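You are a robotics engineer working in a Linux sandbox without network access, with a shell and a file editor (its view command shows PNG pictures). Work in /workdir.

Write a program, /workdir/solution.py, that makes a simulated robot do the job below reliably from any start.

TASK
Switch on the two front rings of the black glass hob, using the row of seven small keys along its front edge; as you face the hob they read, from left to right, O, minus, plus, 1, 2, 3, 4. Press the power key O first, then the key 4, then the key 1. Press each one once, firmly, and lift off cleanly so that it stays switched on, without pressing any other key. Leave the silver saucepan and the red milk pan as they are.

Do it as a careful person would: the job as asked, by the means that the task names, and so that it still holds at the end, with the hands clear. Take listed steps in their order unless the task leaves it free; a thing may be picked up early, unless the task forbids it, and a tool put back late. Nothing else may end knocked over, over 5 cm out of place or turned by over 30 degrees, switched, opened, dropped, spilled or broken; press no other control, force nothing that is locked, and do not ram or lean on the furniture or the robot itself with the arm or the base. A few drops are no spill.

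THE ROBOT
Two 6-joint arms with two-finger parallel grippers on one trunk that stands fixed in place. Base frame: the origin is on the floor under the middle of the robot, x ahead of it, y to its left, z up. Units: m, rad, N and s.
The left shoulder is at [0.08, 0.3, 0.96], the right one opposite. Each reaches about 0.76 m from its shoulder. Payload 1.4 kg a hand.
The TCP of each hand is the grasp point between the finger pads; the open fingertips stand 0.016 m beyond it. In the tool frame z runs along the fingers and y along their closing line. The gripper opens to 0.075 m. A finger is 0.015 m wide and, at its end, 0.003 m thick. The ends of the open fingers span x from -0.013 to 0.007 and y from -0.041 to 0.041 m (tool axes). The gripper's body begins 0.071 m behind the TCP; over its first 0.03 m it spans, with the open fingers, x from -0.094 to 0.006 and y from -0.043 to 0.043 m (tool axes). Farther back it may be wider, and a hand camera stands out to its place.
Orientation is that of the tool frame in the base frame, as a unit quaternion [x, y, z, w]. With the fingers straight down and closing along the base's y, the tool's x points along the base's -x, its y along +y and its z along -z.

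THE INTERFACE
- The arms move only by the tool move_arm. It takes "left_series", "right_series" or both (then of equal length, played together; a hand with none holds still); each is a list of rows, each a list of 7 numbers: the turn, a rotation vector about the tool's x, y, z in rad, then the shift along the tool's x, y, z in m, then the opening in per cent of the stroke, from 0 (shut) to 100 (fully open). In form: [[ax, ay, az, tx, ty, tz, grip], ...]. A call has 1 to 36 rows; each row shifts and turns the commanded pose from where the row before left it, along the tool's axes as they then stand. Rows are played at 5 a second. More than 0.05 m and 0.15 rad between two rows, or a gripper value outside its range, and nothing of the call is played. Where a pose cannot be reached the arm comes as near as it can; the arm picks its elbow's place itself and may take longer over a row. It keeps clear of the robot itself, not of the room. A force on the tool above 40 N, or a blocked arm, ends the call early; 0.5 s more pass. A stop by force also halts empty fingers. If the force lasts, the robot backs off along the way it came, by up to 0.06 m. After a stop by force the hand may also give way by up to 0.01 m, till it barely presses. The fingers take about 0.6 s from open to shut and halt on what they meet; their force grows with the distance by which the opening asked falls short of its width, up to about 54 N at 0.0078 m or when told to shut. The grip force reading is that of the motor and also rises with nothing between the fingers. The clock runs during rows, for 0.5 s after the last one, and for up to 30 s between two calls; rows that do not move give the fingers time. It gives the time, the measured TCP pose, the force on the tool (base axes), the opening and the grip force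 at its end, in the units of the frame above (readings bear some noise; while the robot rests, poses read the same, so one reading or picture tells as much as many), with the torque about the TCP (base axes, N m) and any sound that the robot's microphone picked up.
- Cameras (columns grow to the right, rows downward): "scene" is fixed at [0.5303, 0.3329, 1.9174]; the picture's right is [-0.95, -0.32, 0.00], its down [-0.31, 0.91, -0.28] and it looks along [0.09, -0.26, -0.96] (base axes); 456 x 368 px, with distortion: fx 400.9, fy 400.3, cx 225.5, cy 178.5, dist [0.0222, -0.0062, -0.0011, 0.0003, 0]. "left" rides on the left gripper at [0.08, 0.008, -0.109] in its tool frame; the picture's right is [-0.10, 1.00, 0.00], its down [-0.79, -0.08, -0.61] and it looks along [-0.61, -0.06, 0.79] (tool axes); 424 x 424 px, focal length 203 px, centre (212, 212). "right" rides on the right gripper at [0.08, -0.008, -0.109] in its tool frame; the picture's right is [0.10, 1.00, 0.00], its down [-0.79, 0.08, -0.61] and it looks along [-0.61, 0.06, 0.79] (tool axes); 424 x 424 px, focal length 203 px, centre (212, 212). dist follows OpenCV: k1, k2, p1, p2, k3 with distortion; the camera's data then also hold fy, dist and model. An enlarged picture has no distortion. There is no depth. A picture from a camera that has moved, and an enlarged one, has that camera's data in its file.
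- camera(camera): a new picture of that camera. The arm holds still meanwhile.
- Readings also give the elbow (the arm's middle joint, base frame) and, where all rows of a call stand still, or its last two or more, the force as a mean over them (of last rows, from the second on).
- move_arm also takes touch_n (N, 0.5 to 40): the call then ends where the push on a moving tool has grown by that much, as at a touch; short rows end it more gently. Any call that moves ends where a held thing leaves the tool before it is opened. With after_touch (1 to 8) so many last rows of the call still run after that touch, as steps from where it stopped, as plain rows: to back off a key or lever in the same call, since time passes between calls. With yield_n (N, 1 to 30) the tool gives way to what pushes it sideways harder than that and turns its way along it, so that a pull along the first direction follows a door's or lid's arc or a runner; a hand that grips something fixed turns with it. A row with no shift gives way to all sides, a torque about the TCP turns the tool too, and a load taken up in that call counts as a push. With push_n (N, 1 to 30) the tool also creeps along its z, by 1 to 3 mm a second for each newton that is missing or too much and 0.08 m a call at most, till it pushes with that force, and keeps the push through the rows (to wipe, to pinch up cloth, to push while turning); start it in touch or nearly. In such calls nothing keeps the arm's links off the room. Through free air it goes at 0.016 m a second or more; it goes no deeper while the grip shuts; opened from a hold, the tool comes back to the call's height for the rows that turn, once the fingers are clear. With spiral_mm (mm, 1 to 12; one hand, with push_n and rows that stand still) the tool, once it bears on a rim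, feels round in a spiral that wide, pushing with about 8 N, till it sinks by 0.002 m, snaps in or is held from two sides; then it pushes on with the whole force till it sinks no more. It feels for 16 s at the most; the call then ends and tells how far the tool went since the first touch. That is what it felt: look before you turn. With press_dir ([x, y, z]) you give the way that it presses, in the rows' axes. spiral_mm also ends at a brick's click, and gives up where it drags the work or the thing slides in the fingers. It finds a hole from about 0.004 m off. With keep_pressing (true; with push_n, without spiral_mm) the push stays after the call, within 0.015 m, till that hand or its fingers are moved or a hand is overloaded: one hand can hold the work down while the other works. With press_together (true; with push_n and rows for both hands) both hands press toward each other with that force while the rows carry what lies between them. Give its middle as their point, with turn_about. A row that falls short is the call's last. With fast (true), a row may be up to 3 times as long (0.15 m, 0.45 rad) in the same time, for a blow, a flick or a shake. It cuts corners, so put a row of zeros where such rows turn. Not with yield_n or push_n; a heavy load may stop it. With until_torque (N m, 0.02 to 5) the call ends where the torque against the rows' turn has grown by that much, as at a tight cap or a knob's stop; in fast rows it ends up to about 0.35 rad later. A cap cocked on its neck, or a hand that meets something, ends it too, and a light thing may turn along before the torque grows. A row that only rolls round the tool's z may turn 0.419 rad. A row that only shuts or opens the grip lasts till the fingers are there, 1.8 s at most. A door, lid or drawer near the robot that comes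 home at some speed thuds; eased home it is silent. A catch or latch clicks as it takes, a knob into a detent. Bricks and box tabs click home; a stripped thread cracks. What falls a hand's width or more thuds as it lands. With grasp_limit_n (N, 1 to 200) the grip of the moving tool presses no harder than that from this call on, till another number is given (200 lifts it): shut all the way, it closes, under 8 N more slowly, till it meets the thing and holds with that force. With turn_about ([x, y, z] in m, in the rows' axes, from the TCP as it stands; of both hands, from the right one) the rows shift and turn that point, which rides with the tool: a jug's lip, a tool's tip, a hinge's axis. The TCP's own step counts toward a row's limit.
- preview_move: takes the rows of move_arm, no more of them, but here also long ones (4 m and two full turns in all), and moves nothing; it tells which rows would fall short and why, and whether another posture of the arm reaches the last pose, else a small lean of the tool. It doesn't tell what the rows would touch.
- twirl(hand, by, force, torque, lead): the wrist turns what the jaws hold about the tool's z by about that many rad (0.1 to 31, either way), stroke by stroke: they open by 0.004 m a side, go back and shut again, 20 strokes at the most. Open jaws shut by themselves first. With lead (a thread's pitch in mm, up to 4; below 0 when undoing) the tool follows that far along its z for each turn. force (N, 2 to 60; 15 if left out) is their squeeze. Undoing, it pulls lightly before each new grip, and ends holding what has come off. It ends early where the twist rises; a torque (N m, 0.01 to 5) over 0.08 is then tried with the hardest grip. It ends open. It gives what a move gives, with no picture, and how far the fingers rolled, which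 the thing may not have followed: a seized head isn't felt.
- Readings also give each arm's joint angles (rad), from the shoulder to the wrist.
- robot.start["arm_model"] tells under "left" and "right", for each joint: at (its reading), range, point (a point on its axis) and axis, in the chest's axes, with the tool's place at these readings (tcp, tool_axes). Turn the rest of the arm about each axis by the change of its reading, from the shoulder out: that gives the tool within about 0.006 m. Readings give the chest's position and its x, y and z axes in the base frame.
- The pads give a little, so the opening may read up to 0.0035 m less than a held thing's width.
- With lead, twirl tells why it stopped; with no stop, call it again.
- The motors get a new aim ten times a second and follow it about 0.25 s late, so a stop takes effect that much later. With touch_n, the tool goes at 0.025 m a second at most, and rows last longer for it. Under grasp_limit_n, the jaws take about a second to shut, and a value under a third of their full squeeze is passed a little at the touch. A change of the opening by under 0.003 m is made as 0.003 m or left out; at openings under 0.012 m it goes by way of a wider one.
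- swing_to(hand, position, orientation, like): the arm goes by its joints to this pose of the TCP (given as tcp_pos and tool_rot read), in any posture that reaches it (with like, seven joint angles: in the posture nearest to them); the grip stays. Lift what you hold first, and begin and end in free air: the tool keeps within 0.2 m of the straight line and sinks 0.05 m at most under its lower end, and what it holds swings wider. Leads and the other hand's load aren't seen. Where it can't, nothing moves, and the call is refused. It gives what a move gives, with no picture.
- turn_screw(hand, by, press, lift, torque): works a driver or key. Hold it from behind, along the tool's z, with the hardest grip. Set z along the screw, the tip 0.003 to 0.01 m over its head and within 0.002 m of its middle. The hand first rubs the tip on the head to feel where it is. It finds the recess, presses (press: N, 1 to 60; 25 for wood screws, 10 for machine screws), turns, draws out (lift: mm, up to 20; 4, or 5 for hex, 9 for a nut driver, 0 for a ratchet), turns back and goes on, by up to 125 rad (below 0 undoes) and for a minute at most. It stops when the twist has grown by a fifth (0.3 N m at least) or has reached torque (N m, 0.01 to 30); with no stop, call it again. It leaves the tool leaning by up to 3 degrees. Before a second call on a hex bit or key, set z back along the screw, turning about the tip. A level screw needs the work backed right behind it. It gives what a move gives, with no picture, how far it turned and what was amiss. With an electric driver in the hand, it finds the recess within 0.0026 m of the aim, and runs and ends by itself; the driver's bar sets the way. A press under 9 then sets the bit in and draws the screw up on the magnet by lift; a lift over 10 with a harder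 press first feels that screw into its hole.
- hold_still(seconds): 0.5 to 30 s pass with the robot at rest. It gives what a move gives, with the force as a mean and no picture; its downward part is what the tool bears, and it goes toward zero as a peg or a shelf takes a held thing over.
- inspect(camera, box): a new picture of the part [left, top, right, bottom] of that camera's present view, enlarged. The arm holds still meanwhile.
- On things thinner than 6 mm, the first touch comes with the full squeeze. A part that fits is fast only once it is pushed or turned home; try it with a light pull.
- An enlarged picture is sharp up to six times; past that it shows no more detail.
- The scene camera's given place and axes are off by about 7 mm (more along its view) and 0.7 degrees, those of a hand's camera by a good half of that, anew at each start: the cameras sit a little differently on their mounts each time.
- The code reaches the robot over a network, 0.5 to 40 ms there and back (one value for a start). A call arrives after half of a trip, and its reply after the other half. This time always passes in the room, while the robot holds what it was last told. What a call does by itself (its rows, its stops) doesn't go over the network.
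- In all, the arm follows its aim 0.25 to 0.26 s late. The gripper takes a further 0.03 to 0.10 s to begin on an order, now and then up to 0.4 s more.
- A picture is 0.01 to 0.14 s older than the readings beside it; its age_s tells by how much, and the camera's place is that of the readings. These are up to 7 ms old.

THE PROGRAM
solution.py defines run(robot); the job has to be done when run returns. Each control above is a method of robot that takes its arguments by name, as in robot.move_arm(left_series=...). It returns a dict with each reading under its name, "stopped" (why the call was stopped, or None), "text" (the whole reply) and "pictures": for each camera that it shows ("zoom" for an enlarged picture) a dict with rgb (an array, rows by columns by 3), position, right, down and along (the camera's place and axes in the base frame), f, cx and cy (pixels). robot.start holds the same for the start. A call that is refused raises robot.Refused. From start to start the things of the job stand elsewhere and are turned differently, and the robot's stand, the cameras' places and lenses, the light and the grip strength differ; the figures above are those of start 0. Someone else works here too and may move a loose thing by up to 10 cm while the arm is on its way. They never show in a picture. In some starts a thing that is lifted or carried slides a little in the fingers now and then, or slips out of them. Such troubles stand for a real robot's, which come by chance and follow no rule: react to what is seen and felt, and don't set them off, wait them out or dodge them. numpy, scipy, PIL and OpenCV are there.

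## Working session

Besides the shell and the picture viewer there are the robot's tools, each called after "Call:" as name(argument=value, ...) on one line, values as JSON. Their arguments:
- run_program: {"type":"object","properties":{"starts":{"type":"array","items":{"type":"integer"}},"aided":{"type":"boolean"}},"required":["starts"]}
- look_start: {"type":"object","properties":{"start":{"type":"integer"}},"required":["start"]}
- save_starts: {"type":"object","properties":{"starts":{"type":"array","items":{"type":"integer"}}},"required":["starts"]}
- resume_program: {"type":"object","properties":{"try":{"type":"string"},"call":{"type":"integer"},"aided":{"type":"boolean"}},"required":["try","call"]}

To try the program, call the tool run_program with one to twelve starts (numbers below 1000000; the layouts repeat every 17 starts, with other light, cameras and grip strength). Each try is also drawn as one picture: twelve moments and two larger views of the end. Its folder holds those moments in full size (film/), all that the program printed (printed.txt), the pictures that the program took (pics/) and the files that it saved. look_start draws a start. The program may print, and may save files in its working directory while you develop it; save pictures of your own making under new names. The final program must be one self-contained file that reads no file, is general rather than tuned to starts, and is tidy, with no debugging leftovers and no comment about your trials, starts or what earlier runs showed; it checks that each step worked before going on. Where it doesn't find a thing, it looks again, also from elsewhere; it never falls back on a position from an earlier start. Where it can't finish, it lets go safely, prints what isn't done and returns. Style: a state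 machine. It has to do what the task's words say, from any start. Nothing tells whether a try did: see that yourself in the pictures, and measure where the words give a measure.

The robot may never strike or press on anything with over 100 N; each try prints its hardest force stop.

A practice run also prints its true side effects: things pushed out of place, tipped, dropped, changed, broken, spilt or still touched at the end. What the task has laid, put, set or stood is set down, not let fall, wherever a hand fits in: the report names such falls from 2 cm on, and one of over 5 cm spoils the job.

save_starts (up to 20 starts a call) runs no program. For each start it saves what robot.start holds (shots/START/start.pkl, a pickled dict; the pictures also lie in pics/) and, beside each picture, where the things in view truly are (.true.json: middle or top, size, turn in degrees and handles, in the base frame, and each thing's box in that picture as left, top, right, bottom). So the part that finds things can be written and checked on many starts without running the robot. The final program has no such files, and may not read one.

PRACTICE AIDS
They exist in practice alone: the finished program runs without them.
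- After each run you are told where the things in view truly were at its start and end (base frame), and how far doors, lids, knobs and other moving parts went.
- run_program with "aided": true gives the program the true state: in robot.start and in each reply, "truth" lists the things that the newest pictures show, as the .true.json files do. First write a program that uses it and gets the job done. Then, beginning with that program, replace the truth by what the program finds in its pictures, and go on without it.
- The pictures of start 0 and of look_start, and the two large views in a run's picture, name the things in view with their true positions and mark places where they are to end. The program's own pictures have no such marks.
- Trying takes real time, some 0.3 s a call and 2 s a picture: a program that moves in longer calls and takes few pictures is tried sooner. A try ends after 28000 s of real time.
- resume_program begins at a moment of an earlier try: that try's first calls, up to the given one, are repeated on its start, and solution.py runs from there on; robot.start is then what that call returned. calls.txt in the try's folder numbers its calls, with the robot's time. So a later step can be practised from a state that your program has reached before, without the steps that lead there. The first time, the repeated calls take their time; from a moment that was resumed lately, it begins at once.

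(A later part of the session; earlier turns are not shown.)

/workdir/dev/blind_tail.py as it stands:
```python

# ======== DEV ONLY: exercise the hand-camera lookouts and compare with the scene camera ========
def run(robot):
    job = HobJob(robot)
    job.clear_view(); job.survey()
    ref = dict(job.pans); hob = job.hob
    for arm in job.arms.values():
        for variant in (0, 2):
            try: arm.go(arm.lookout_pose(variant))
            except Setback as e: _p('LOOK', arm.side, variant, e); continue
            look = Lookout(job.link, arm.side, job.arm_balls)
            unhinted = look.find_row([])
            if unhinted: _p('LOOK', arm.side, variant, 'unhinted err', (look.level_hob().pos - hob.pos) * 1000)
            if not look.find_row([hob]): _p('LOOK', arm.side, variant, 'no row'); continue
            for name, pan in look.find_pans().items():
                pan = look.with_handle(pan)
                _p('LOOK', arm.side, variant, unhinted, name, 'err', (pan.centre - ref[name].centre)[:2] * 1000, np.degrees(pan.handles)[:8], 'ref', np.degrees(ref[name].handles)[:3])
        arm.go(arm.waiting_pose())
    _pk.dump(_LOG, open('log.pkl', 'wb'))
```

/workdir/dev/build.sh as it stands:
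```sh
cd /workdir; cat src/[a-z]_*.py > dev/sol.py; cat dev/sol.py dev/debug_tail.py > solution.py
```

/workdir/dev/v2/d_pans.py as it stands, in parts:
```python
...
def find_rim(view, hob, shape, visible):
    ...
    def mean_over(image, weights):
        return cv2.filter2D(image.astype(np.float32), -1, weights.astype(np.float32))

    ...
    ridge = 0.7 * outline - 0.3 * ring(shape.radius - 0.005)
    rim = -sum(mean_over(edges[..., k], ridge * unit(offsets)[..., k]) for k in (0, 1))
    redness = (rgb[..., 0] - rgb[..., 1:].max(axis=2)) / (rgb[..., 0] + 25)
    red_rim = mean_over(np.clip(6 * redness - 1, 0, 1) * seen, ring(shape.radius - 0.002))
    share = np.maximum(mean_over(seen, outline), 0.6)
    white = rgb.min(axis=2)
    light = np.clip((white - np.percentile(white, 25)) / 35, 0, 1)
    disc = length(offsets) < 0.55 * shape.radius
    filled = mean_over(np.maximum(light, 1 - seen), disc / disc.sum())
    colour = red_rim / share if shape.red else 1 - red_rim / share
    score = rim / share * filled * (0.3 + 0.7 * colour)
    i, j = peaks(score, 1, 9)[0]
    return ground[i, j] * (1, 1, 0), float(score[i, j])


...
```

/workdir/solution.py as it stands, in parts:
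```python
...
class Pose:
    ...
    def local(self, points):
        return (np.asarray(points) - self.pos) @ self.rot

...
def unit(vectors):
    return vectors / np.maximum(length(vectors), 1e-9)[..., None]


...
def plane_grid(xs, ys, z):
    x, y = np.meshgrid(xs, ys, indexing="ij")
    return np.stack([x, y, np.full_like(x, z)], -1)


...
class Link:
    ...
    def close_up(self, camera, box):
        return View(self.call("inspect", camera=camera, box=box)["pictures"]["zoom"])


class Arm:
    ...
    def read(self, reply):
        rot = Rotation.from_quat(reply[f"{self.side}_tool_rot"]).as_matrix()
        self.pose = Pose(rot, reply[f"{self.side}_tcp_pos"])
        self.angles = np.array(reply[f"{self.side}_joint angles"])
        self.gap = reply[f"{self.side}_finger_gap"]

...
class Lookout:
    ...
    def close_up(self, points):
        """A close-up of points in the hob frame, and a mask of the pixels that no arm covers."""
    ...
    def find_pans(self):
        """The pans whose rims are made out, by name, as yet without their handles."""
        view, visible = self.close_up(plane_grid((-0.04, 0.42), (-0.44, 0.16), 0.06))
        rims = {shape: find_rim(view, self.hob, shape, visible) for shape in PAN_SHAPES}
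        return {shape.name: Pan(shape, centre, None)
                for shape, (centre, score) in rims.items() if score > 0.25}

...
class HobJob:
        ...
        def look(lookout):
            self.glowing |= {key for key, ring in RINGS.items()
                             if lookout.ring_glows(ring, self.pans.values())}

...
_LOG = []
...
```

View /tmp/t.png

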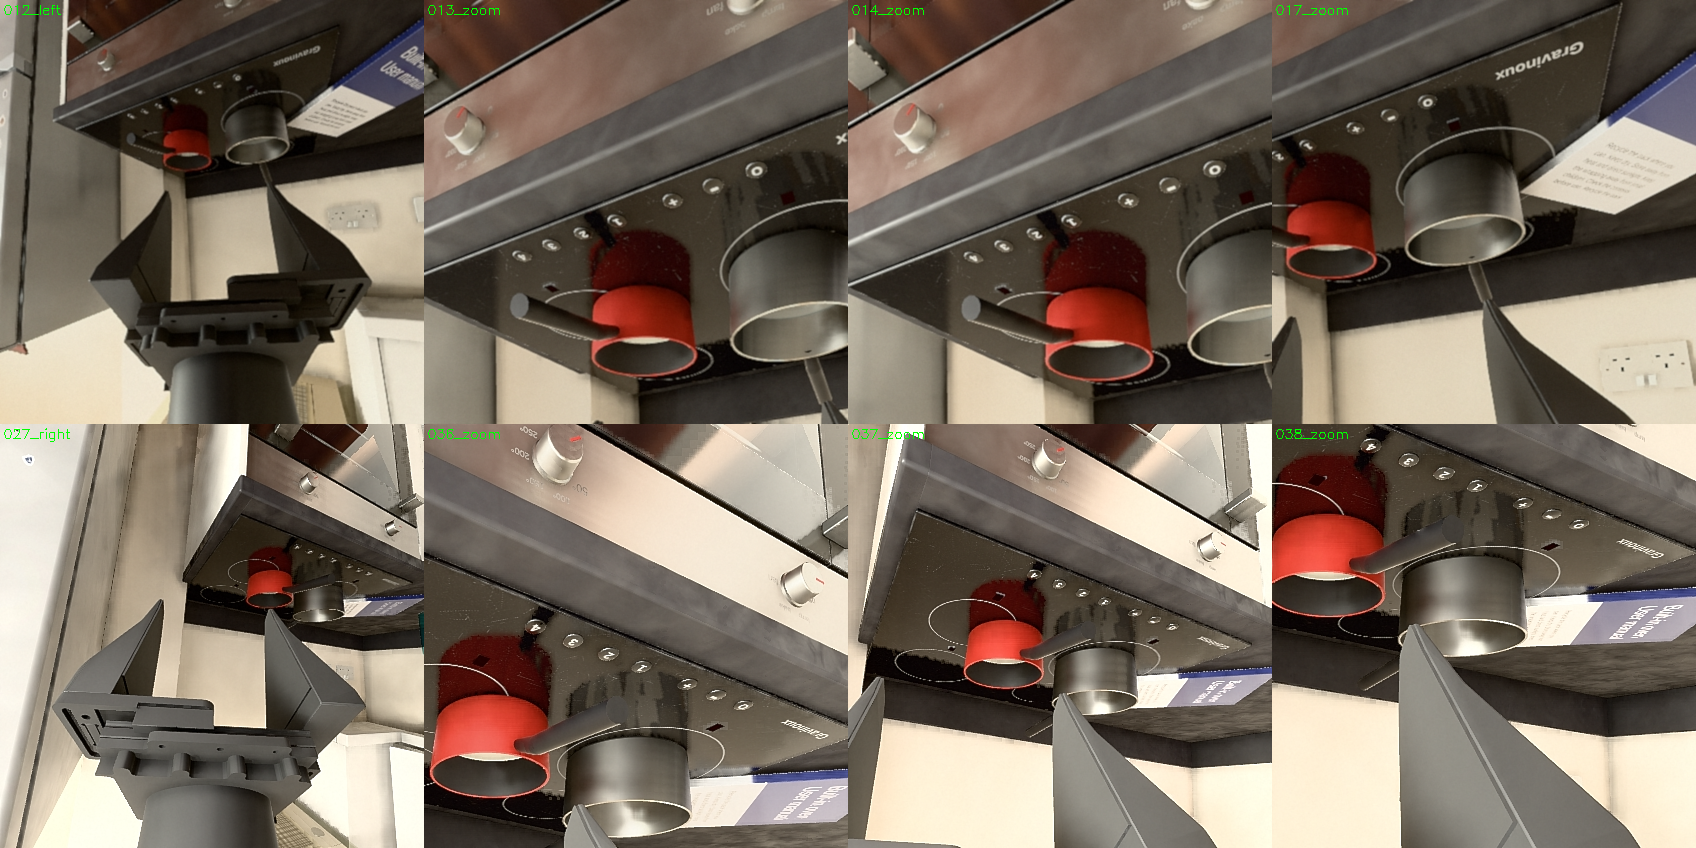

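```bash
cd /workdir && python - <<'E'
p='src/d_pans.py'; s=open(p).read()
s=s.replace('''    filled = mean_over(np.maximum(light, 1 - seen), disc / disc.sum())
''','''    slant = 1 - unit(hob.local(view.camera.pos) - ground)[..., 2]    # hides what is in the pan
    filled = np.maximum(mean_over(np.maximum(light, 1 - seen), disc / disc.sum()), 1.3 * slant)
''')
open(p,'w').write(s)
p='dev/blind_tail.py'; s=open(p).read()
s=s.replace("            for name, pan in look.find_pans().items():","""            v, vis = look.close_up(plane_grid((-0.04, 0.42), (-0.44, 0.16), 0.06))
            _LOG.append(('look', arm.side, v.rgb.astype(np.uint8), v.camera.rot, v.camera.pos, v.focal, v.centre, look.hob.rot, look.hob.pos, vis, {n: (p.centre, p.handles) for n, p in ref.items()}))
            for name, pan in look.find_pans().items():""").replace("for variant in (0, 2):","for variant in (0,):")
open(p,'w').write(s)
E
sh dev/build.sh; cat dev/blind_tail.py >> solution.py
```

```text
(no output)
```

Call:
run_program(starts=[136,122,140,133,144,132], aided=true)

```text
start 136: the program ran to its end; ended at 22 s after 27 calls; force stops 0; side effects: none; picture: runs/019_start136/film.png
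truly, at the start (base frame, m): hob power key middle [0.554, 0.258, 0.911], slid to -0.0 (shut 0.0, open 0.002); hob four zone key middle [0.554, -0.002, 0.911], slid to -0.0 (shut 0.0, open 0.002); hob one zone key middle [0.554, 0.118, 0.911], slid to -0.0 (shut 0.0, open 0.002); hob two zone key middle [0.554, 0.078, 0.911], slid to -0.0 (shut 0.0, open 0.002); hob three zone key middle [0.554, 0.038, 0.911], slid to -0.0 (shut 0.0, open 0.002); hob plus key middle [0.554, 0.178, 0.911], slid to -0.0 (shut 0.0, open 0.002); hob minus key middle [0.554, 0.218, 0.911], slid to -0.0 (shut 0.0, open 0.002); milk pan middle [0.647, 0.047, 0.962], turned -178.0 degrees; saucepan middle [0.798, 0.256, 0.97], turned 0.0 degrees; oven function knob middle [0.498, 0.276, 0.8], turned to -0.0 degrees (shut 0.0, open 180.0); oven temperature knob middle [0.498, -0.022, 0.8], turned to -0.0 degrees (shut 0.0, open 260.0); oven manual middle [0.735, 0.515, 0.915], turned 42.0 degrees; fridge door middle [0.527, -0.665, 1.065], turned to 0.0 degrees (shut 0.0, open 100.0); oven door middle [0.517, 0.128, 0.509], turned to -0.0 degrees (shut 0.0, open 86.0)
truly, at the end (base frame, m): hob power key middle [0.554, 0.258, 0.911], slid to -0.0 (shut 0.0, open 0.002); hob four zone key middle [0.554, -0.002, 0.911], slid to -0.0 (shut 0.0, open 0.002); hob one zone key middle [0.554, 0.118, 0.911], slid to -0.0 (shut 0.0, open 0.002); hob two zone key middle [0.554, 0.078, 0.911], slid to -0.0 (shut 0.0, open 0.002); hob three zone key middle [0.554, 0.038, 0.911], slid to -0.0 (shut 0.0, open 0.002); hob plus key middle [0.554, 0.178, 0.911], slid to -0.0 (shut 0.0, open 0.002); hob minus key middle [0.554, 0.218, 0.911], slid to -0.0 (shut 0.0, open 0.002); milk pan middle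 [0.647, 0.047, 0.962], turned -178.0 degrees; saucepan middle [0.798, 0.256, 0.97], turned 0.0 degrees; oven function knob middle [0.498, 0.276, 0.8], turned to -0.0 degrees (shut 0.0, open 180.0); oven temperature knob middle [0.498, -0.022, 0.8], turned to -0.0 degrees (shut 0.0, open 260.0); fridge door middle [0.527, -0.665, 1.065], turned to 0.0 degrees (shut 0.0, open 100.0)
truly, parts that move: hob power key slides from 0 (shut) to 2 (open) mm: -0 at the start, -0 to -0 on the way, -0 at the end; hob four zone key slides from 0 (shut) to 2 (open) mm: -0 at the start, -0 to -0 on the way, -0 at the end; hob one zone key slides from 0 (shut) to 2 (open) mm: -0 at the start, -0 to -0 on the way, -0 at the end; hob two zone key slides from 0 (shut) to 2 (open) mm: -0 at the start, -0 to -0 on the way, -0 at the end; hob three zone key slides from 0 (shut) to 2 (open) mm: -0 at the start, -0 to -0 on the way, -0 at the end; hob plus key slides from 0 (shut) to 2 (open) mm: -0 at the start, -0 to -0 on the way, -0 at the end; hob minus key slides from 0 (shut) to 2 (open) mm: -0 at the start, -0 to -0 on the way, -0 at the end; oven function knob turns from 0 (shut) to 180 (open) degrees: -0 at the start, -0 to -0 on the way, -0 at the end

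start 122: the program ran to its end; ended at 24 s after 28 calls; force stops 0; side effects: none; picture: runs/019_start122/film.png
truly, at the start (base frame, m): hob power key middle [0.554, 0.258, 0.911], slid to -0.0 (shut 0.0, open 0.002); hob four zone key middle [0.554, -0.002, 0.911], slid to -0.0 (shut 0.0, open 0.002); hob one zone key middle [0.554, 0.118, 0.911], slid to -0.0 (shut 0.0, open 0.002); hob two zone key middle [0.554, 0.078, 0.911], slid to -0.0 (shut 0.0, open 0.002); hob three zone key middle [0.554, 0.038, 0.911], slid to -0.0 (shut 0.0, open 0.002); hob plus key middle [0.554, 0.178, 0.911], slid to -0.0 (shut 0.0, open 0.002); hob minus key middle [0.554, 0.218, 0.911], slid to -0.0 (shut 0.0, open 0.002); milk pan middle [0.674, -0.043, 0.962], turned 27.0 degrees; saucepan middle [0.798, 0.256, 0.97], turned 0.0 degrees; oven function knob middle [0.498, 0.276, 0.8], turned to -0.0 degrees (shut 0.0, open 180.0); oven temperature knob middle [0.498, -0.022, 0.8], turned to -0.0 degrees (shut 0.0, open 260.0); white tub middle [0.325, 0.635, 0.92], turned 0.0 degrees; lid middle [0.325, 0.635, 0.935], turned 0.0 degrees; oven manual middle [0.735, 0.515, 0.915], turned 42.0 degrees; fridge door middle [0.527, -0.665, 1.065], turned to 0.0 degrees (shut 0.0, open 100.0); oven door middle [0.517, 0.128, 0.509], turned to -0.0 degrees (shut 0.0, open 86.0)
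truly, at the end (base frame, m): hob power key middle [0.554, 0.258, 0.911], slid to -0.0 (shut 0.0, open 0.002); hob four zone key middle [0.554, -0.002, 0.911], slid to -0.0 (shut 0.0, open 0.002); hob one zone key middle [0.554, 0.118, 0.911], slid to -0.0 (shut 0.0, open 0.002); hob two zone key middle [0.554, 0.078, 0.911], slid to -0.0 (shut 0.0, open 0.002); hob three zone key middle [0.554, 0.038, 0.911], slid to -0.0 (shut 0.0, open 0.002); hob plus key middle [0.554, 0.178, 0.911], slid to -0.0 (shut 0.0, open 0.002); hob minus key middle [0.554, 0.218, 0.911], slid to -0.0 (shut 0.0, open 0.002); milk pan middle [0.674, -0.043, 0.962], turned 27.0 degrees; saucepan middle [0.798, 0.256, 0.97], turned 0.0 degrees; lid middle [0.325, 0.635, 0.935], turned 0.0 degrees; white tub middle [0.325, 0.635, 0.92], turned 0.0 degrees; oven temperature knob middle [0.498, -0.022, 0.8], turned to -0.0 degrees (shut 0.0, open 260.0); fridge door middle [0.527, -0.665, 1.065], turned to 0.0 degrees (shut 0.0, open 100.0)
truly, parts that move: hob power key slides from 0 (shut) to 2 (open) mm: -0 at the start, -0 to -0 on the way, -0 at the end; hob four zone key slides from 0 (shut) to 2 (open) mm: -0 at the start, -0 to -0 on the way, -0 at the end; hob one zone key slides from 0 (shut) to 2 (open) mm: -0 at the start, -0 to -0 on the way, -0 at the end; hob two zone key slides from 0 (shut) to 2 (open) mm: -0 at the start, -0 to -0 on the way, -0 at the end; hob three zone key slides from 0 (shut) to 2 (open) mm: -0 at the start, -0 to -0 on the way, -0 at the end; hob plus key slides from 0 (shut) to 2 (open) mm: -0 at the start, -0 to -0 on the way, -0 at the end; hob minus key slides from 0 (shut) to 2 (open) mm: -0 at the start, -0 to -0 on the way, -0 at the end;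 oven function knob turns from 0 (shut) to 180 (open) degrees: -0 at the start, -0 to -0 on the way, -0 at the end

start 140: the program ran to its end; ended at 22 s after 26 calls; force stops 0; side effects: none; picture: runs/019_start140/film.png
truly, at the start (base frame, m): hob power key middle [0.604, 0.308, 0.911], slid to -0.0 (shut 0.0, open 0.002); hob four zone key middle [0.604, 0.048, 0.911], slid to -0.0 (shut 0.0, open 0.002); hob one zone key middle [0.604, 0.168, 0.911], slid to -0.0 (shut 0.0, open 0.002); hob two zone key middle [0.604, 0.128, 0.911], slid to -0.0 (shut 0.0, open 0.002); hob three zone key middle [0.604, 0.088, 0.911], slid to -0.0 (shut 0.0, open 0.002); hob plus key middle [0.604, 0.228, 0.911], slid to -0.0 (shut 0.0, open 0.002); hob minus key middle [0.604, 0.268, 0.911], slid to -0.0 (shut 0.0, open 0.002); milk pan middle [0.862, 0.041, 0.962], turned 3.0 degrees; saucepan middle [0.851, 0.26, 0.97], turned -13.0 degrees; oven function knob middle [0.548, 0.326, 0.8], turned to -0.0 degrees (shut 0.0, open 180.0); oven temperature knob middle [0.548, 0.028, 0.8], turned to -0.0 degrees (shut 0.0, open 260.0); white tub middle [0.375, 0.685, 0.92], turned 0.0 degrees; lid middle [0.375, 0.685, 0.935], turned 0.0 degrees; fridge door middle [0.577, -0.615, 1.065], turned to 0.0 degrees (shut 0.0, open 100.0); oven door middle [0.567, 0.178, 0.509], turned to -0.0 degrees (shut 0.0, open 86.0)
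truly, at the end (base frame, m): hob power key middle [0.604, 0.308, 0.911], slid to -0.0 (shut 0.0, open 0.002); hob four zone key middle [0.604, 0.048, 0.911], slid to -0.0 (shut 0.0, open 0.002); hob one zone key middle [0.604, 0.168, 0.911], slid to -0.0 (shut 0.0, open 0.002); hob two zone key middle [0.604, 0.128, 0.911], slid to -0.0 (shut 0.0, open 0.002); hob three zone key middle [0.604, 0.088, 0.911], slid to -0.0 (shut 0.0, open 0.002); hob plus key middle [0.604, 0.228, 0.911], slid to -0.0 (shut 0.0, open 0.002); hob minus key middle [0.604, 0.268, 0.911], slid to -0.0 (shut 0.0, open 0.002); milk pan middle [0.862, 0.041, 0.962], turned 3.0 degrees; saucepan middle [0.851, 0.26, 0.97], turned -13.0 degrees; oven function knob middle [0.548, 0.326, 0.8], turned to -0.0 degrees (shut 0.0, open 180.0); lid middle [0.375, 0.685, 0.935], turned 0.0 degrees; white tub middle [0.375, 0.685, 0.92], turned 0.0 degrees; fridge door middle [0.577, -0.615, 1.065], turned to 0.0 degrees (shut 0.0, open 100.0)
truly, parts that move: hob power key slides from 0 (shut) to 2 (open) mm: -0 at the start, -0 to -0 on the way, -0 at the end; hob four zone key slides from 0 (shut) to 2 (open) mm: -0 at the start, -0 to -0 on the way, -0 at the end; hob one zone key slides from 0 (shut) to 2 (open) mm: -0 at the start, -0 to -0 on the way, -0 at the end; hob two zone key slides from 0 (shut) to 2 (open) mm: -0 at the start, -0 to -0 on the way, -0 at the end; hob three zone key slides from 0 (shut) to 2 (open) mm: -0 at the start, -0 to -0 on the way, -0 at the end; hob plus key slides from 0 (shut) to 2 (open) mm: -0 at the start, -0 to -0 on the way, -0 at the end; hob minus key slides from 0 (shut) to 2 (open) mm: -0 at the start, -0 to -0 on the way, -0 at the end; oven function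 knob turns from 0 (shut) to 180 (open) degrees: -0 at the start, -0 to -0 on the way, -0 at the end

start 133: the program ran to its end; ended at 23 s after 27 calls; force stops 0; side effects: none; picture: runs/019_start133/film.png
truly, at the start (base frame, m): hob power key middle [0.504, 0.258, 0.911], slid to -0.0 (shut 0.0, open 0.002); hob four zone key middle [0.504, -0.002, 0.911], slid to -0.0 (shut 0.0, open 0.002); hob one zone key middle [0.504, 0.118, 0.911], slid to -0.0 (shut 0.0, open 0.002); hob two zone key middle [0.504, 0.078, 0.911], slid to -0.0 (shut 0.0, open 0.002); hob three zone key middle [0.504, 0.038, 0.911], slid to -0.0 (shut 0.0, open 0.002); hob plus key middle [0.504, 0.178, 0.911], slid to -0.0 (shut 0.0, open 0.002); hob minus key middle [0.504, 0.218, 0.911], slid to -0.0 (shut 0.0, open 0.002); milk pan middle [0.665, 0.01, 0.962], turned -176.0 degrees; saucepan middle [0.626, 0.232, 0.97], turned -177.0 degrees; oven function knob middle [0.448, 0.276, 0.8], turned to -0.0 degrees (shut 0.0, open 180.0); oven temperature knob middle [0.448, -0.022, 0.8], turned to -0.0 degrees (shut 0.0, open 260.0); white tub middle [0.275, 0.635, 0.92], turned 0.0 degrees; lid middle [0.275, 0.635, 0.935], turned 0.0 degrees; fridge door middle [0.477, -0.665, 1.065], turned to 0.0 degrees (shut 0.0, open 100.0); oven manual middle [0.685, 0.515, 0.915], turned 42.0 degrees; oven door middle [0.467, 0.128, 0.509], turned to -0.0 degrees (shut 0.0, open 86.0)
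truly, at the end (base frame, m): hob power key middle [0.504, 0.258, 0.911], slid to -0.0 (shut 0.0, open 0.002); hob four zone key middle [0.504, -0.002, 0.911], slid to -0.0 (shut 0.0, open 0.002); hob one zone key middle [0.504, 0.118, 0.911], slid to -0.0 (shut 0.0, open 0.002); hob two zone key middle [0.504, 0.078, 0.911], slid to -0.0 (shut 0.0, open 0.002); hob three zone key middle [0.504, 0.038, 0.911], slid to -0.0 (shut 0.0, open 0.002); hob plus key middle [0.504, 0.178, 0.911], slid to -0.0 (shut 0.0, open 0.002); hob minus key middle [0.504, 0.218, 0.911], slid to -0.0 (shut 0.0, open 0.002); milk pan middle [0.665, 0.01, 0.962], turned -176.0 degrees; saucepan middle [0.626, 0.232, 0.97], turned -177.0 degrees; oven function knob middle [0.448, 0.276, 0.8], turned to -0.0 degrees (shut 0.0, open 180.0); lid middle [0.275, 0.635, 0.935], turned 0.0 degrees; white tub middle [0.275, 0.635, 0.92], turned 0.0 degrees; fridge door middle [0.477, -0.665, 1.065], turned to 0.0 degrees (shut 0.0, open 100.0); oven temperature knob middle [0.448, -0.022, 0.8], turned to -0.0 degrees (shut 0.0, open 260.0)
truly, parts that move: hob power key slides from 0 (shut) to 2 (open) mm: -0 at the start, -0 to -0 on the way, -0 at the end; hob four zone key slides from 0 (shut) to 2 (open) mm: -0 at the start, -0 to -0 on the way, -0 at the end; hob one zone key slides from 0 (shut) to 2 (open) mm: -0 at the start, -0 to -0 on the way, -0 at the end; hob two zone key slides from 0 (shut) to 2 (open) mm: -0 at the start, -0 to -0 on the way, -0 at the end; hob three zone key slides from 0 (shut) to 2 (open) mm: -0 at the start, -0 to -0 on the way, -0 at the end; hob plus key slides from 0 (shut) to 2 (open) mm: -0 at the start, -0 to -0 on the way, -0 at the end; hob minus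 key slides from 0 (shut) to 2 (open) mm: -0 at the start, -0 to -0 on the way, -0 at the end; oven function knob turns from 0 (shut) to 180 (open) degrees: -0 at the start, -0 to -0 on the way, -0 at the end

start 144: the program ran to its end; ended at 23 s after 26 calls; force stops 0; side effects: none; picture: runs/019_start144/film.png
truly, at the start (base frame, m): hob power key middle [0.554, 0.258, 0.911], slid to -0.0 (shut 0.0, open 0.002); hob four zone key middle [0.554, -0.002, 0.911], slid to -0.0 (shut 0.0, open 0.002); hob one zone key middle [0.554, 0.118, 0.911], slid to -0.0 (shut 0.0, open 0.002); hob two zone key middle [0.554, 0.078, 0.911], slid to -0.0 (shut 0.0, open 0.002); hob three zone key middle [0.554, 0.038, 0.911], slid to -0.0 (shut 0.0, open 0.002); hob plus key middle [0.554, 0.178, 0.911], slid to -0.0 (shut 0.0, open 0.002); hob minus key middle [0.554, 0.218, 0.911], slid to -0.0 (shut 0.0, open 0.002); milk pan middle [0.794, -0.083, 0.962], turned 8.0 degrees; saucepan middle [0.798, 0.256, 0.97], turned 0.0 degrees; oven function knob middle [0.498, 0.276, 0.8], turned to -0.0 degrees (shut 0.0, open 180.0); oven temperature knob middle [0.498, -0.022, 0.8], turned to -0.0 degrees (shut 0.0, open 260.0); white tub middle [0.325, 0.635, 0.92], turned 0.0 degrees; lid middle [0.325, 0.635, 0.935], turned 0.0 degrees; oven manual middle [0.735, 0.515, 0.915], turned 42.0 degrees; fridge door middle [0.527, -0.665, 1.065], turned to 0.0 degrees (shut 0.0, open 100.0); oven door middle [0.517, 0.128, 0.509], turned to -0.0 degrees (shut 0.0, open 86.0)
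truly, at the end (base frame, m): hob power key middle [0.554, 0.258, 0.911], slid to -0.0 (shut 0.0, open 0.002); hob four zone key middle [0.554, -0.002, 0.911], slid to -0.0 (shut 0.0, open 0.002); hob one zone key middle [0.554, 0.118, 0.911], slid to -0.0 (shut 0.0, open 0.002); hob two zone key middle [0.554, 0.078, 0.911], slid to -0.0 (shut 0.0, open 0.002); hob three zone key middle [0.554, 0.038, 0.911], slid to -0.0 (shut 0.0, open 0.002); hob plus key middle [0.554, 0.178, 0.911], slid to -0.0 (shut 0.0, open 0.002); hob minus key middle [0.554, 0.218, 0.911], slid to -0.0 (shut 0.0, open 0.002); milk pan middle [0.794, -0.083, 0.962], turned 8.0 degrees; saucepan middle [0.798, 0.256, 0.97], turned 0.0 degrees; oven function knob middle [0.498, 0.276, 0.8], turned to -0.0 degrees (shut 0.0, open 180.0); lid middle [0.325, 0.635, 0.935], turned 0.0 degrees; white tub middle [0.325, 0.635, 0.92], turned 0.0 degrees; oven temperature knob middle [0.498, -0.022, 0.8], turned to -0.0 degrees (shut 0.0, open 260.0); fridge door middle [0.527, -0.665, 1.065], turned to 0.0 degrees (shut 0.0, open 100.0)
truly, parts that move: hob power key slides from 0 (shut) to 2 (open) mm: -0 at the start, -0 to -0 on the way, -0 at the end; hob four zone key slides from 0 (shut) to 2 (open) mm: -0 at the start, -0 to -0 on the way, -0 at the end; hob one zone key slides from 0 (shut) to 2 (open) mm: -0 at the start, -0 to -0 on the way, -0 at the end; hob two zone key slides from 0 (shut) to 2 (open) mm: -0 at the start, -0 to -0 on the way, -0 at the end; hob three zone key slides from 0 (shut) to 2 (open) mm: -0 at the start, -0 to -0 on the way, -0 at the end; hob plus key slides from 0 (shut) to 2 (open) mm: -0 at the start, -0 to -0 on the way, -0 at the end; hob minus key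 slides from 0 (shut) to 2 (open) mm: -0 at the start, -0 to -0 on the way, -0 at the end; oven function knob turns from 0 (shut) to 180 (open) degrees: -0 at the start, -0 to -0 on the way, -0 at the end

start 132: the program ran to its end; ended at 23 s after 27 calls; force stops 0; side effects: none; picture: runs/019_start132/film.png
truly, at the start (base frame, m): hob power key middle [0.554, 0.258, 0.911], slid to -0.0 (shut 0.0, open 0.002); hob four zone key middle [0.554, -0.002, 0.911], slid to -0.0 (shut 0.0, open 0.002); hob one zone key middle [0.554, 0.118, 0.911], slid to -0.0 (shut 0.0, open 0.002); hob two zone key middle [0.554, 0.078, 0.911], slid to -0.0 (shut 0.0, open 0.002); hob three zone key middle [0.554, 0.038, 0.911], slid to -0.0 (shut 0.0, open 0.002); hob plus key middle [0.554, 0.178, 0.911], slid to -0.0 (shut 0.0, open 0.002); hob minus key middle [0.554, 0.218, 0.911], slid to -0.0 (shut 0.0, open 0.002); milk pan middle [0.75, -0.04, 0.962], turned -61.0 degrees; saucepan middle [0.65, 0.236, 0.97], turned -178.0 degrees; oven function knob middle [0.498, 0.276, 0.8], turned to -0.0 degrees (shut 0.0, open 180.0); oven temperature knob middle [0.498, -0.022, 0.8], turned to -0.0 degrees (shut 0.0, open 260.0); oven manual middle [0.735, 0.515, 0.915], turned 42.0 degrees; fridge door middle [0.527, -0.665, 1.065], turned to 0.0 degrees (shut 0.0, open 100.0); oven door middle [0.517, 0.128, 0.509], turned to -0.0 degrees (shut 0.0, open 86.0)
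truly, at the end (base frame, m): hob power key middle [0.554, 0.258, 0.911], slid to -0.0 (shut 0.0, open 0.002); hob four zone key middle [0.554, -0.002, 0.911], slid to -0.0 (shut 0.0, open 0.002); hob one zone key middle [0.554, 0.118, 0.911], slid to -0.0 (shut 0.0, open 0.002); hob two zone key middle [0.554, 0.078, 0.911], slid to -0.0 (shut 0.0, open 0.002); hob three zone key middle [0.554, 0.038, 0.911], slid to -0.0 (shut 0.0, open 0.002); hob plus key middle [0.554, 0.178, 0.911], slid to -0.0 (shut 0.0, open 0.002); hob minus key middle [0.554, 0.218, 0.911], slid to -0.0 (shut 0.0, open 0.002); milk pan middle [0.75, -0.04, 0.962], turned -61.0 degrees; saucepan middle [0.65, 0.236, 0.97], turned -178.0 degrees; oven function knob middle [0.498, 0.276, 0.8], turned to -0.0 degrees (shut 0.0, open 180.0); oven temperature knob middle [0.498, -0.022, 0.8], turned to -0.0 degrees (shut 0.0, open 260.0); fridge door middle [0.527, -0.665, 1.065], turned to 0.0 degrees (shut 0.0, open 100.0)
truly, parts that move: hob power key slides from 0 (shut) to 2 (open) mm: -0 at the start, -0 to -0 on the way, -0 at the end; hob four zone key slides from 0 (shut) to 2 (open) mm: -0 at the start, -0 to -0 on the way, -0 at the end; hob one zone key slides from 0 (shut) to 2 (open) mm: -0 at the start, -0 to -0 on the way, -0 at the end; hob two zone key slides from 0 (shut) to 2 (open) mm: -0 at the start, -0 to -0 on the way, -0 at the end; hob three zone key slides from 0 (shut) to 2 (open) mm: -0 at the start, -0 to -0 on the way, -0 at the end; hob plus key slides from 0 (shut) to 2 (open) mm: -0 at the start, -0 to -0 on the way, -0 at the end; hob minus key slides from 0 (shut) to 2 (open) mm: -0 at the start, -0 to -0 on the way, -0 at the end; oven function knob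 turns from 0 (shut) to 180 (open) degrees: -0 at the start, -0 to -0 on the way, -0 at the end
```

```bash
cd /workdir && for d in runs/019_*; do echo $d; grep "LOOK\|SETBACK\| rim \|!!" $d/dbg.txt | tail -n +3 | awk '/ rim /{r=r" "$NF; next}{print $0 "  |" r; r=""}' | cut -c1-150; done
```

```text
runs/019_start122
LOOK left 0 False milk pan err [1.5 0. ] [ 24. 310.] ref [27.]  | 0.25 0.50
LOOK left 0 False saucepan err [ 4.5 -1.5] [1.] ref [0.]  |
LOOK right 0 unhinted err [-19.7   1.9 -11.8]  |
LOOK right 0 True saucepan err [24.  19.5] [357.] ref [0.]  | 0.22 0.33
runs/019_start132
LOOK left 0 unhinted err [-15.5 -16.7   6.1]  |
LOOK left 0 True milk pan err [0.  1.5] [299.] ref [298.]  | 0.50 0.78
LOOK left 0 True saucepan err [1.5 1.5] [183.] ref [182.]  |
LOOK right 0 unhinted err [19.7 -4.3 13.3]  |
LOOK right 0 True milk pan err [-3.  -1.5] [301.] ref [298.]  | 0.46 0.54
LOOK right 0 True saucepan err [-1.5 -3. ] [180.] ref [182.]  |
runs/019_start133
LOOK left 0 unhinted err [33.2 -5.6  8.1]  |
LOOK left 0 True milk pan err [-6.   1.5] [186.] ref [184.]  | 0.39 0.59
LOOK left 0 True saucepan err [-4.5  1.5] [183.] ref [183.]  |
LOOK right 0 unhinted err [19.9 -7.9  9.5]  |
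LOOK right 0 True milk pan err [-22.5 -10.5] [179.] ref [184.]  | 0.38 0.48
LOOK right 0 True saucepan err [-18.  -13.5] [180.] ref [183.]  |
runs/019_start136
LOOK left 0 unhinted err [17.6 22.7  0. ]  |
LOOK left 0 True milk pan err [-9.  6.] [186.] ref [182.]  | 0.44 0.43
LOOK left 0 True saucepan err [-19.5   1.5] [0.] ref [1.]  |
LOOK right 0 unhinted err [22.1  9.6  7.8]  |
LOOK right 0 True milk pan err [-1.5 -1.5] [180.] ref [182.]  | 0.55 0.56
LOOK right 0 True saucepan err [0. 0.] [230. 275.] ref [1.]  |
runs/019_start140
LOOK left 0 unhinted err [21.6 -1.3 -3.3]  |
LOOK left 0 True saucepan err [1.5 0. ] [347.] ref [349.]  | 0.21 0.64
LOOK right 0 unhinted err [-20.7  -3.2   0. ]  |
LOOK right 0 True milk pan err [7.5 6. ] [4.] ref [3.]  | 0.32 0.30
LOOK right 0 True saucepan err [3. 6.] [ 29. 113. 271. 307.] ref [349.]  |
runs/019_start144
LOOK left 0 unhinted err [ 2.6  0.7 16.8]  |
LOOK left 0 True saucepan err [16.5  0. ] [359.] ref [0.]  | 0.11 0.27
LOOK right 0 unhinted err [ 9.6 -5.4  7.2]  |
LOOK right 0 True milk pan err [-6. -3.] [8.] ref [ 0.  8. 10.]  | 0.48 0.53
LOOK right 0 True saucepan err [-3. -3.] [1.] ref [0.]  |
```

```bash
cd /workdir && sh dev/build.sh && wc -l dev/sol.py src/*.py && cat src/a_head.py src/b_geom.py
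```

```text
  1196 dev/sol.py
    46 src/a_head.py
   100 src/b_geom.py
   152 src/c_row.py
   105 src/d_pans.py
    47 src/e_mount.py
   263 src/f_plan.py
   131 src/g_arm.py
    87 src/h_look.py
   265 src/i_job.py
  2392 total
"""Switch on the hob's two front rings by pressing its keys O, 4 and 1.

The scene camera finds the row of keys and the two pans.  For each key a hand
pose is chosen that keeps clear of the pans and their handles, the hand camera
steers the shut fingertips over the key, and the press is confirmed by the
key's click and by the glow of its ring.

Hob frame: origin on top of the key O, x towards the back, y to the left, z up.
"""
import itertools
from collections import namedtuple

import cv2
import numpy as np
from scipy.optimize import least_squares
from scipy.spatial.transform import Rotation

UP = np.array([0.0, 0.0, 1.0])

# The hob.
KEY_OFFSETS = {"O": 0.0, "-": 0.04, "+": 0.08, "1": 0.14, "2": 0.18, "3": 0.22, "4": 0.26}
KEYS = {name: np.array([0.0, -offset, 0.0]) for name, offset in KEY_OFFSETS.items()}
ROW = np.array(list(KEYS.values()))
TO_PRESS = ("O", "4", "1")
USUAL_HOB_HEIGHT = 0.913
GLASS_Z = -0.002
WORKTOP_EDGE_X = -0.068
Ring = namedtuple("Ring", "centre radius display")
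RINGS = {"1": Ring((0.168, 0.018), 0.105, (0.047, 0.018)),
         "4": Ring((0.159, -0.277), 0.075, (0.066, -0.277))}

# The keys' legends as pen strokes in mm (right, up) from the key's middle.
LEGENDS = {
    "O": [[(3.6 * np.cos(a) - 0.6, 3.5 * np.sin(a) + 0.1) for a in np.linspace(0, 2 * np.pi, 21)]],
    "-": [[(-3.3, 2.0), (2.2, 2.0), (2.2, 4.0), (-3.3, 4.0), (-3.3, 2.0)], [(-3.3, 3.0), (2.2, 3.0)]],
    "+": [[(-3.9, 0.8), (2.7, 0.8)], [(-0.6, 4.2), (-0.6, -2.5)]],
    "1": [[(-2.7, 2.9), (-0.1, 4.4), (-0.1, -3.2)], [(-2.8, -3.3), (2.2, -3.3)]],
    "2": [[(-2.8, 2.8), (-1.9, 4.1), (-0.3, 4.4), (1.4, 3.9), (1.8, 2.4), (0.9, 0.9),
           (-2.2, -1.8), (-2.9, -3.2), (2.1, -3.2)]],
    "3": [[(-2.7, 3.0), (-1.7, 4.2), (0.0, 4.4), (1.6, 3.7), (1.8, 2.2), (0.6, 0.8), (-0.9, 0.6),
           (0.6, 0.5), (2.0, -0.6), (2.0, -2.2), (0.8, -3.2), (-1.2, -3.2), (-2.8, -2.0)]],
    "4": [[(1.2, -3.5), (1.2, 4.6), (0.6, 4.5), (-3.2, -1.4), (2.7, -1.4)]],
}

SIDES = {"left": 1, "right": -1}
STAND_OFF = 0.09


# ---------------------------------------------------------------- geometry

class Pose:
    """A rigid transform: a rotation matrix and a shift."""

    def __init__(self, rot, pos):
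        self.rot = np.asarray(rot, float)
        self.pos = np.asarray(pos, float)

    def __call__(self, points):
        return np.asarray(points) @ self.rot.T + self.pos

    def local(self, points):
        return (np.asarray(points) - self.pos) @ self.rot

    def __matmul__(self, other):
        return Pose(self.rot @ other.rot, self(other.pos))

    def inverse(self):
        return Pose(self.rot.T, -self.pos @ self.rot)

    def shifted(self, shift):
        return Pose(self.rot, self.pos + shift)

    def turned(self, turn, pivot):
        return Pose(turn @ self.rot, pivot + turn @ (self.pos - pivot))

    def nudged(self, change, pivot):
        """Turned about pivot by the rotation vector change[:3], shifted by change[3:]."""
        return self.turned(Rotation.from_rotvec(change[:3]).as_matrix(), pivot).shifted(change[3:])


def turn_z(angle):
    return Rotation.from_rotvec(angle * UP).as_matrix()


def length(vectors):
    return np.linalg.norm(vectors, axis=-1)


def unit(vectors):
    return vectors / np.maximum(length(vectors), 1e-9)[..., None]


def heading(angles):
    angles = np.asarray(angles, float)
    return np.stack([np.cos(angles), np.sin(angles), np.zeros_like(angles)], -1)


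def plane_grid(xs, ys, z):
    x, y = np.meshgrid(xs, ys, indexing="ij")
    return np.stack([x, y, np.full_like(x, z)], -1)


def peaks(score, count, spacing):
    """The indices of the highest local maxima of a 2-D array, best first."""
    score = score.astype(np.float32)
    tops = np.argwhere(score >= cv2.dilate(score, np.ones((spacing, spacing), np.uint8)))
    return tops[np.argsort(-score[tuple(tops.T)])[:count]]


class View:
    """A picture together with its camera."""

    def __init__(self, picture):
        self.rgb = np.asarray(picture["rgb"], np.float32)
        self.white = self.rgb.min(axis=2)
        axes = np.column_stack([picture[name] for name in ("right", "down", "along")])
        self.camera = Pose(Rotation.from_matrix(axes).as_matrix(), picture["position"])
        self.focal = np.array([picture["f"], picture.get("fy", picture["f"])])
        self.centre = np.array([picture["cx"], picture["cy"]]) - 0.5
        self.dist = picture.get("dist", np.zeros(5))
        self.size = np.array(self.white.shape[::-1])

    def project(self, points):
        local = self.camera.local(points)
        x, y = np.moveaxis(local[..., :2] / np.maximum(local[..., 2:], 1e-3), -1, 0)
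        k1, k2, p1, p2, k3 = self.dist
        r2 = np.minimum(x * x + y * y, 2.0)
        gain = 1 + r2 * (k1 + r2 * (k2 + r2 * k3))
        bent = [x * gain + 2 * p1 * x * y + p2 * (r2 + 2 * x * x),
                y * gain + 2 * p2 * x * y + p1 * (r2 + 2 * y * y)]
        return self.centre + self.focal * np.stack(bent, -1)

    def shows(self, points):
        pixels = self.project(points)
        return np.all((pixels >= 0) & (pixels <= self.size - 1), axis=-1)

    def sample(self, image, points):
        """The image's values at a 2-D array of points in space."""
        pixels = np.clip(self.project(points), -1e4, 1e4).astype(np.float32)
        return cv2.remap(image, pixels, None, cv2.INTER_LINEAR, borderMode=cv2.BORDER_REPLICATE)

    def box_around(self, points, border):
        pixels = self.project(np.reshape(points, (-1, 3)))
        low = np.clip(pixels.min(axis=0) - border, 0, self.size - 40)
        high = np.clip(pixels.max(axis=0) + border, low + 40, self.size)
        return [int(round(value)) for value in (*low, *high)]
```

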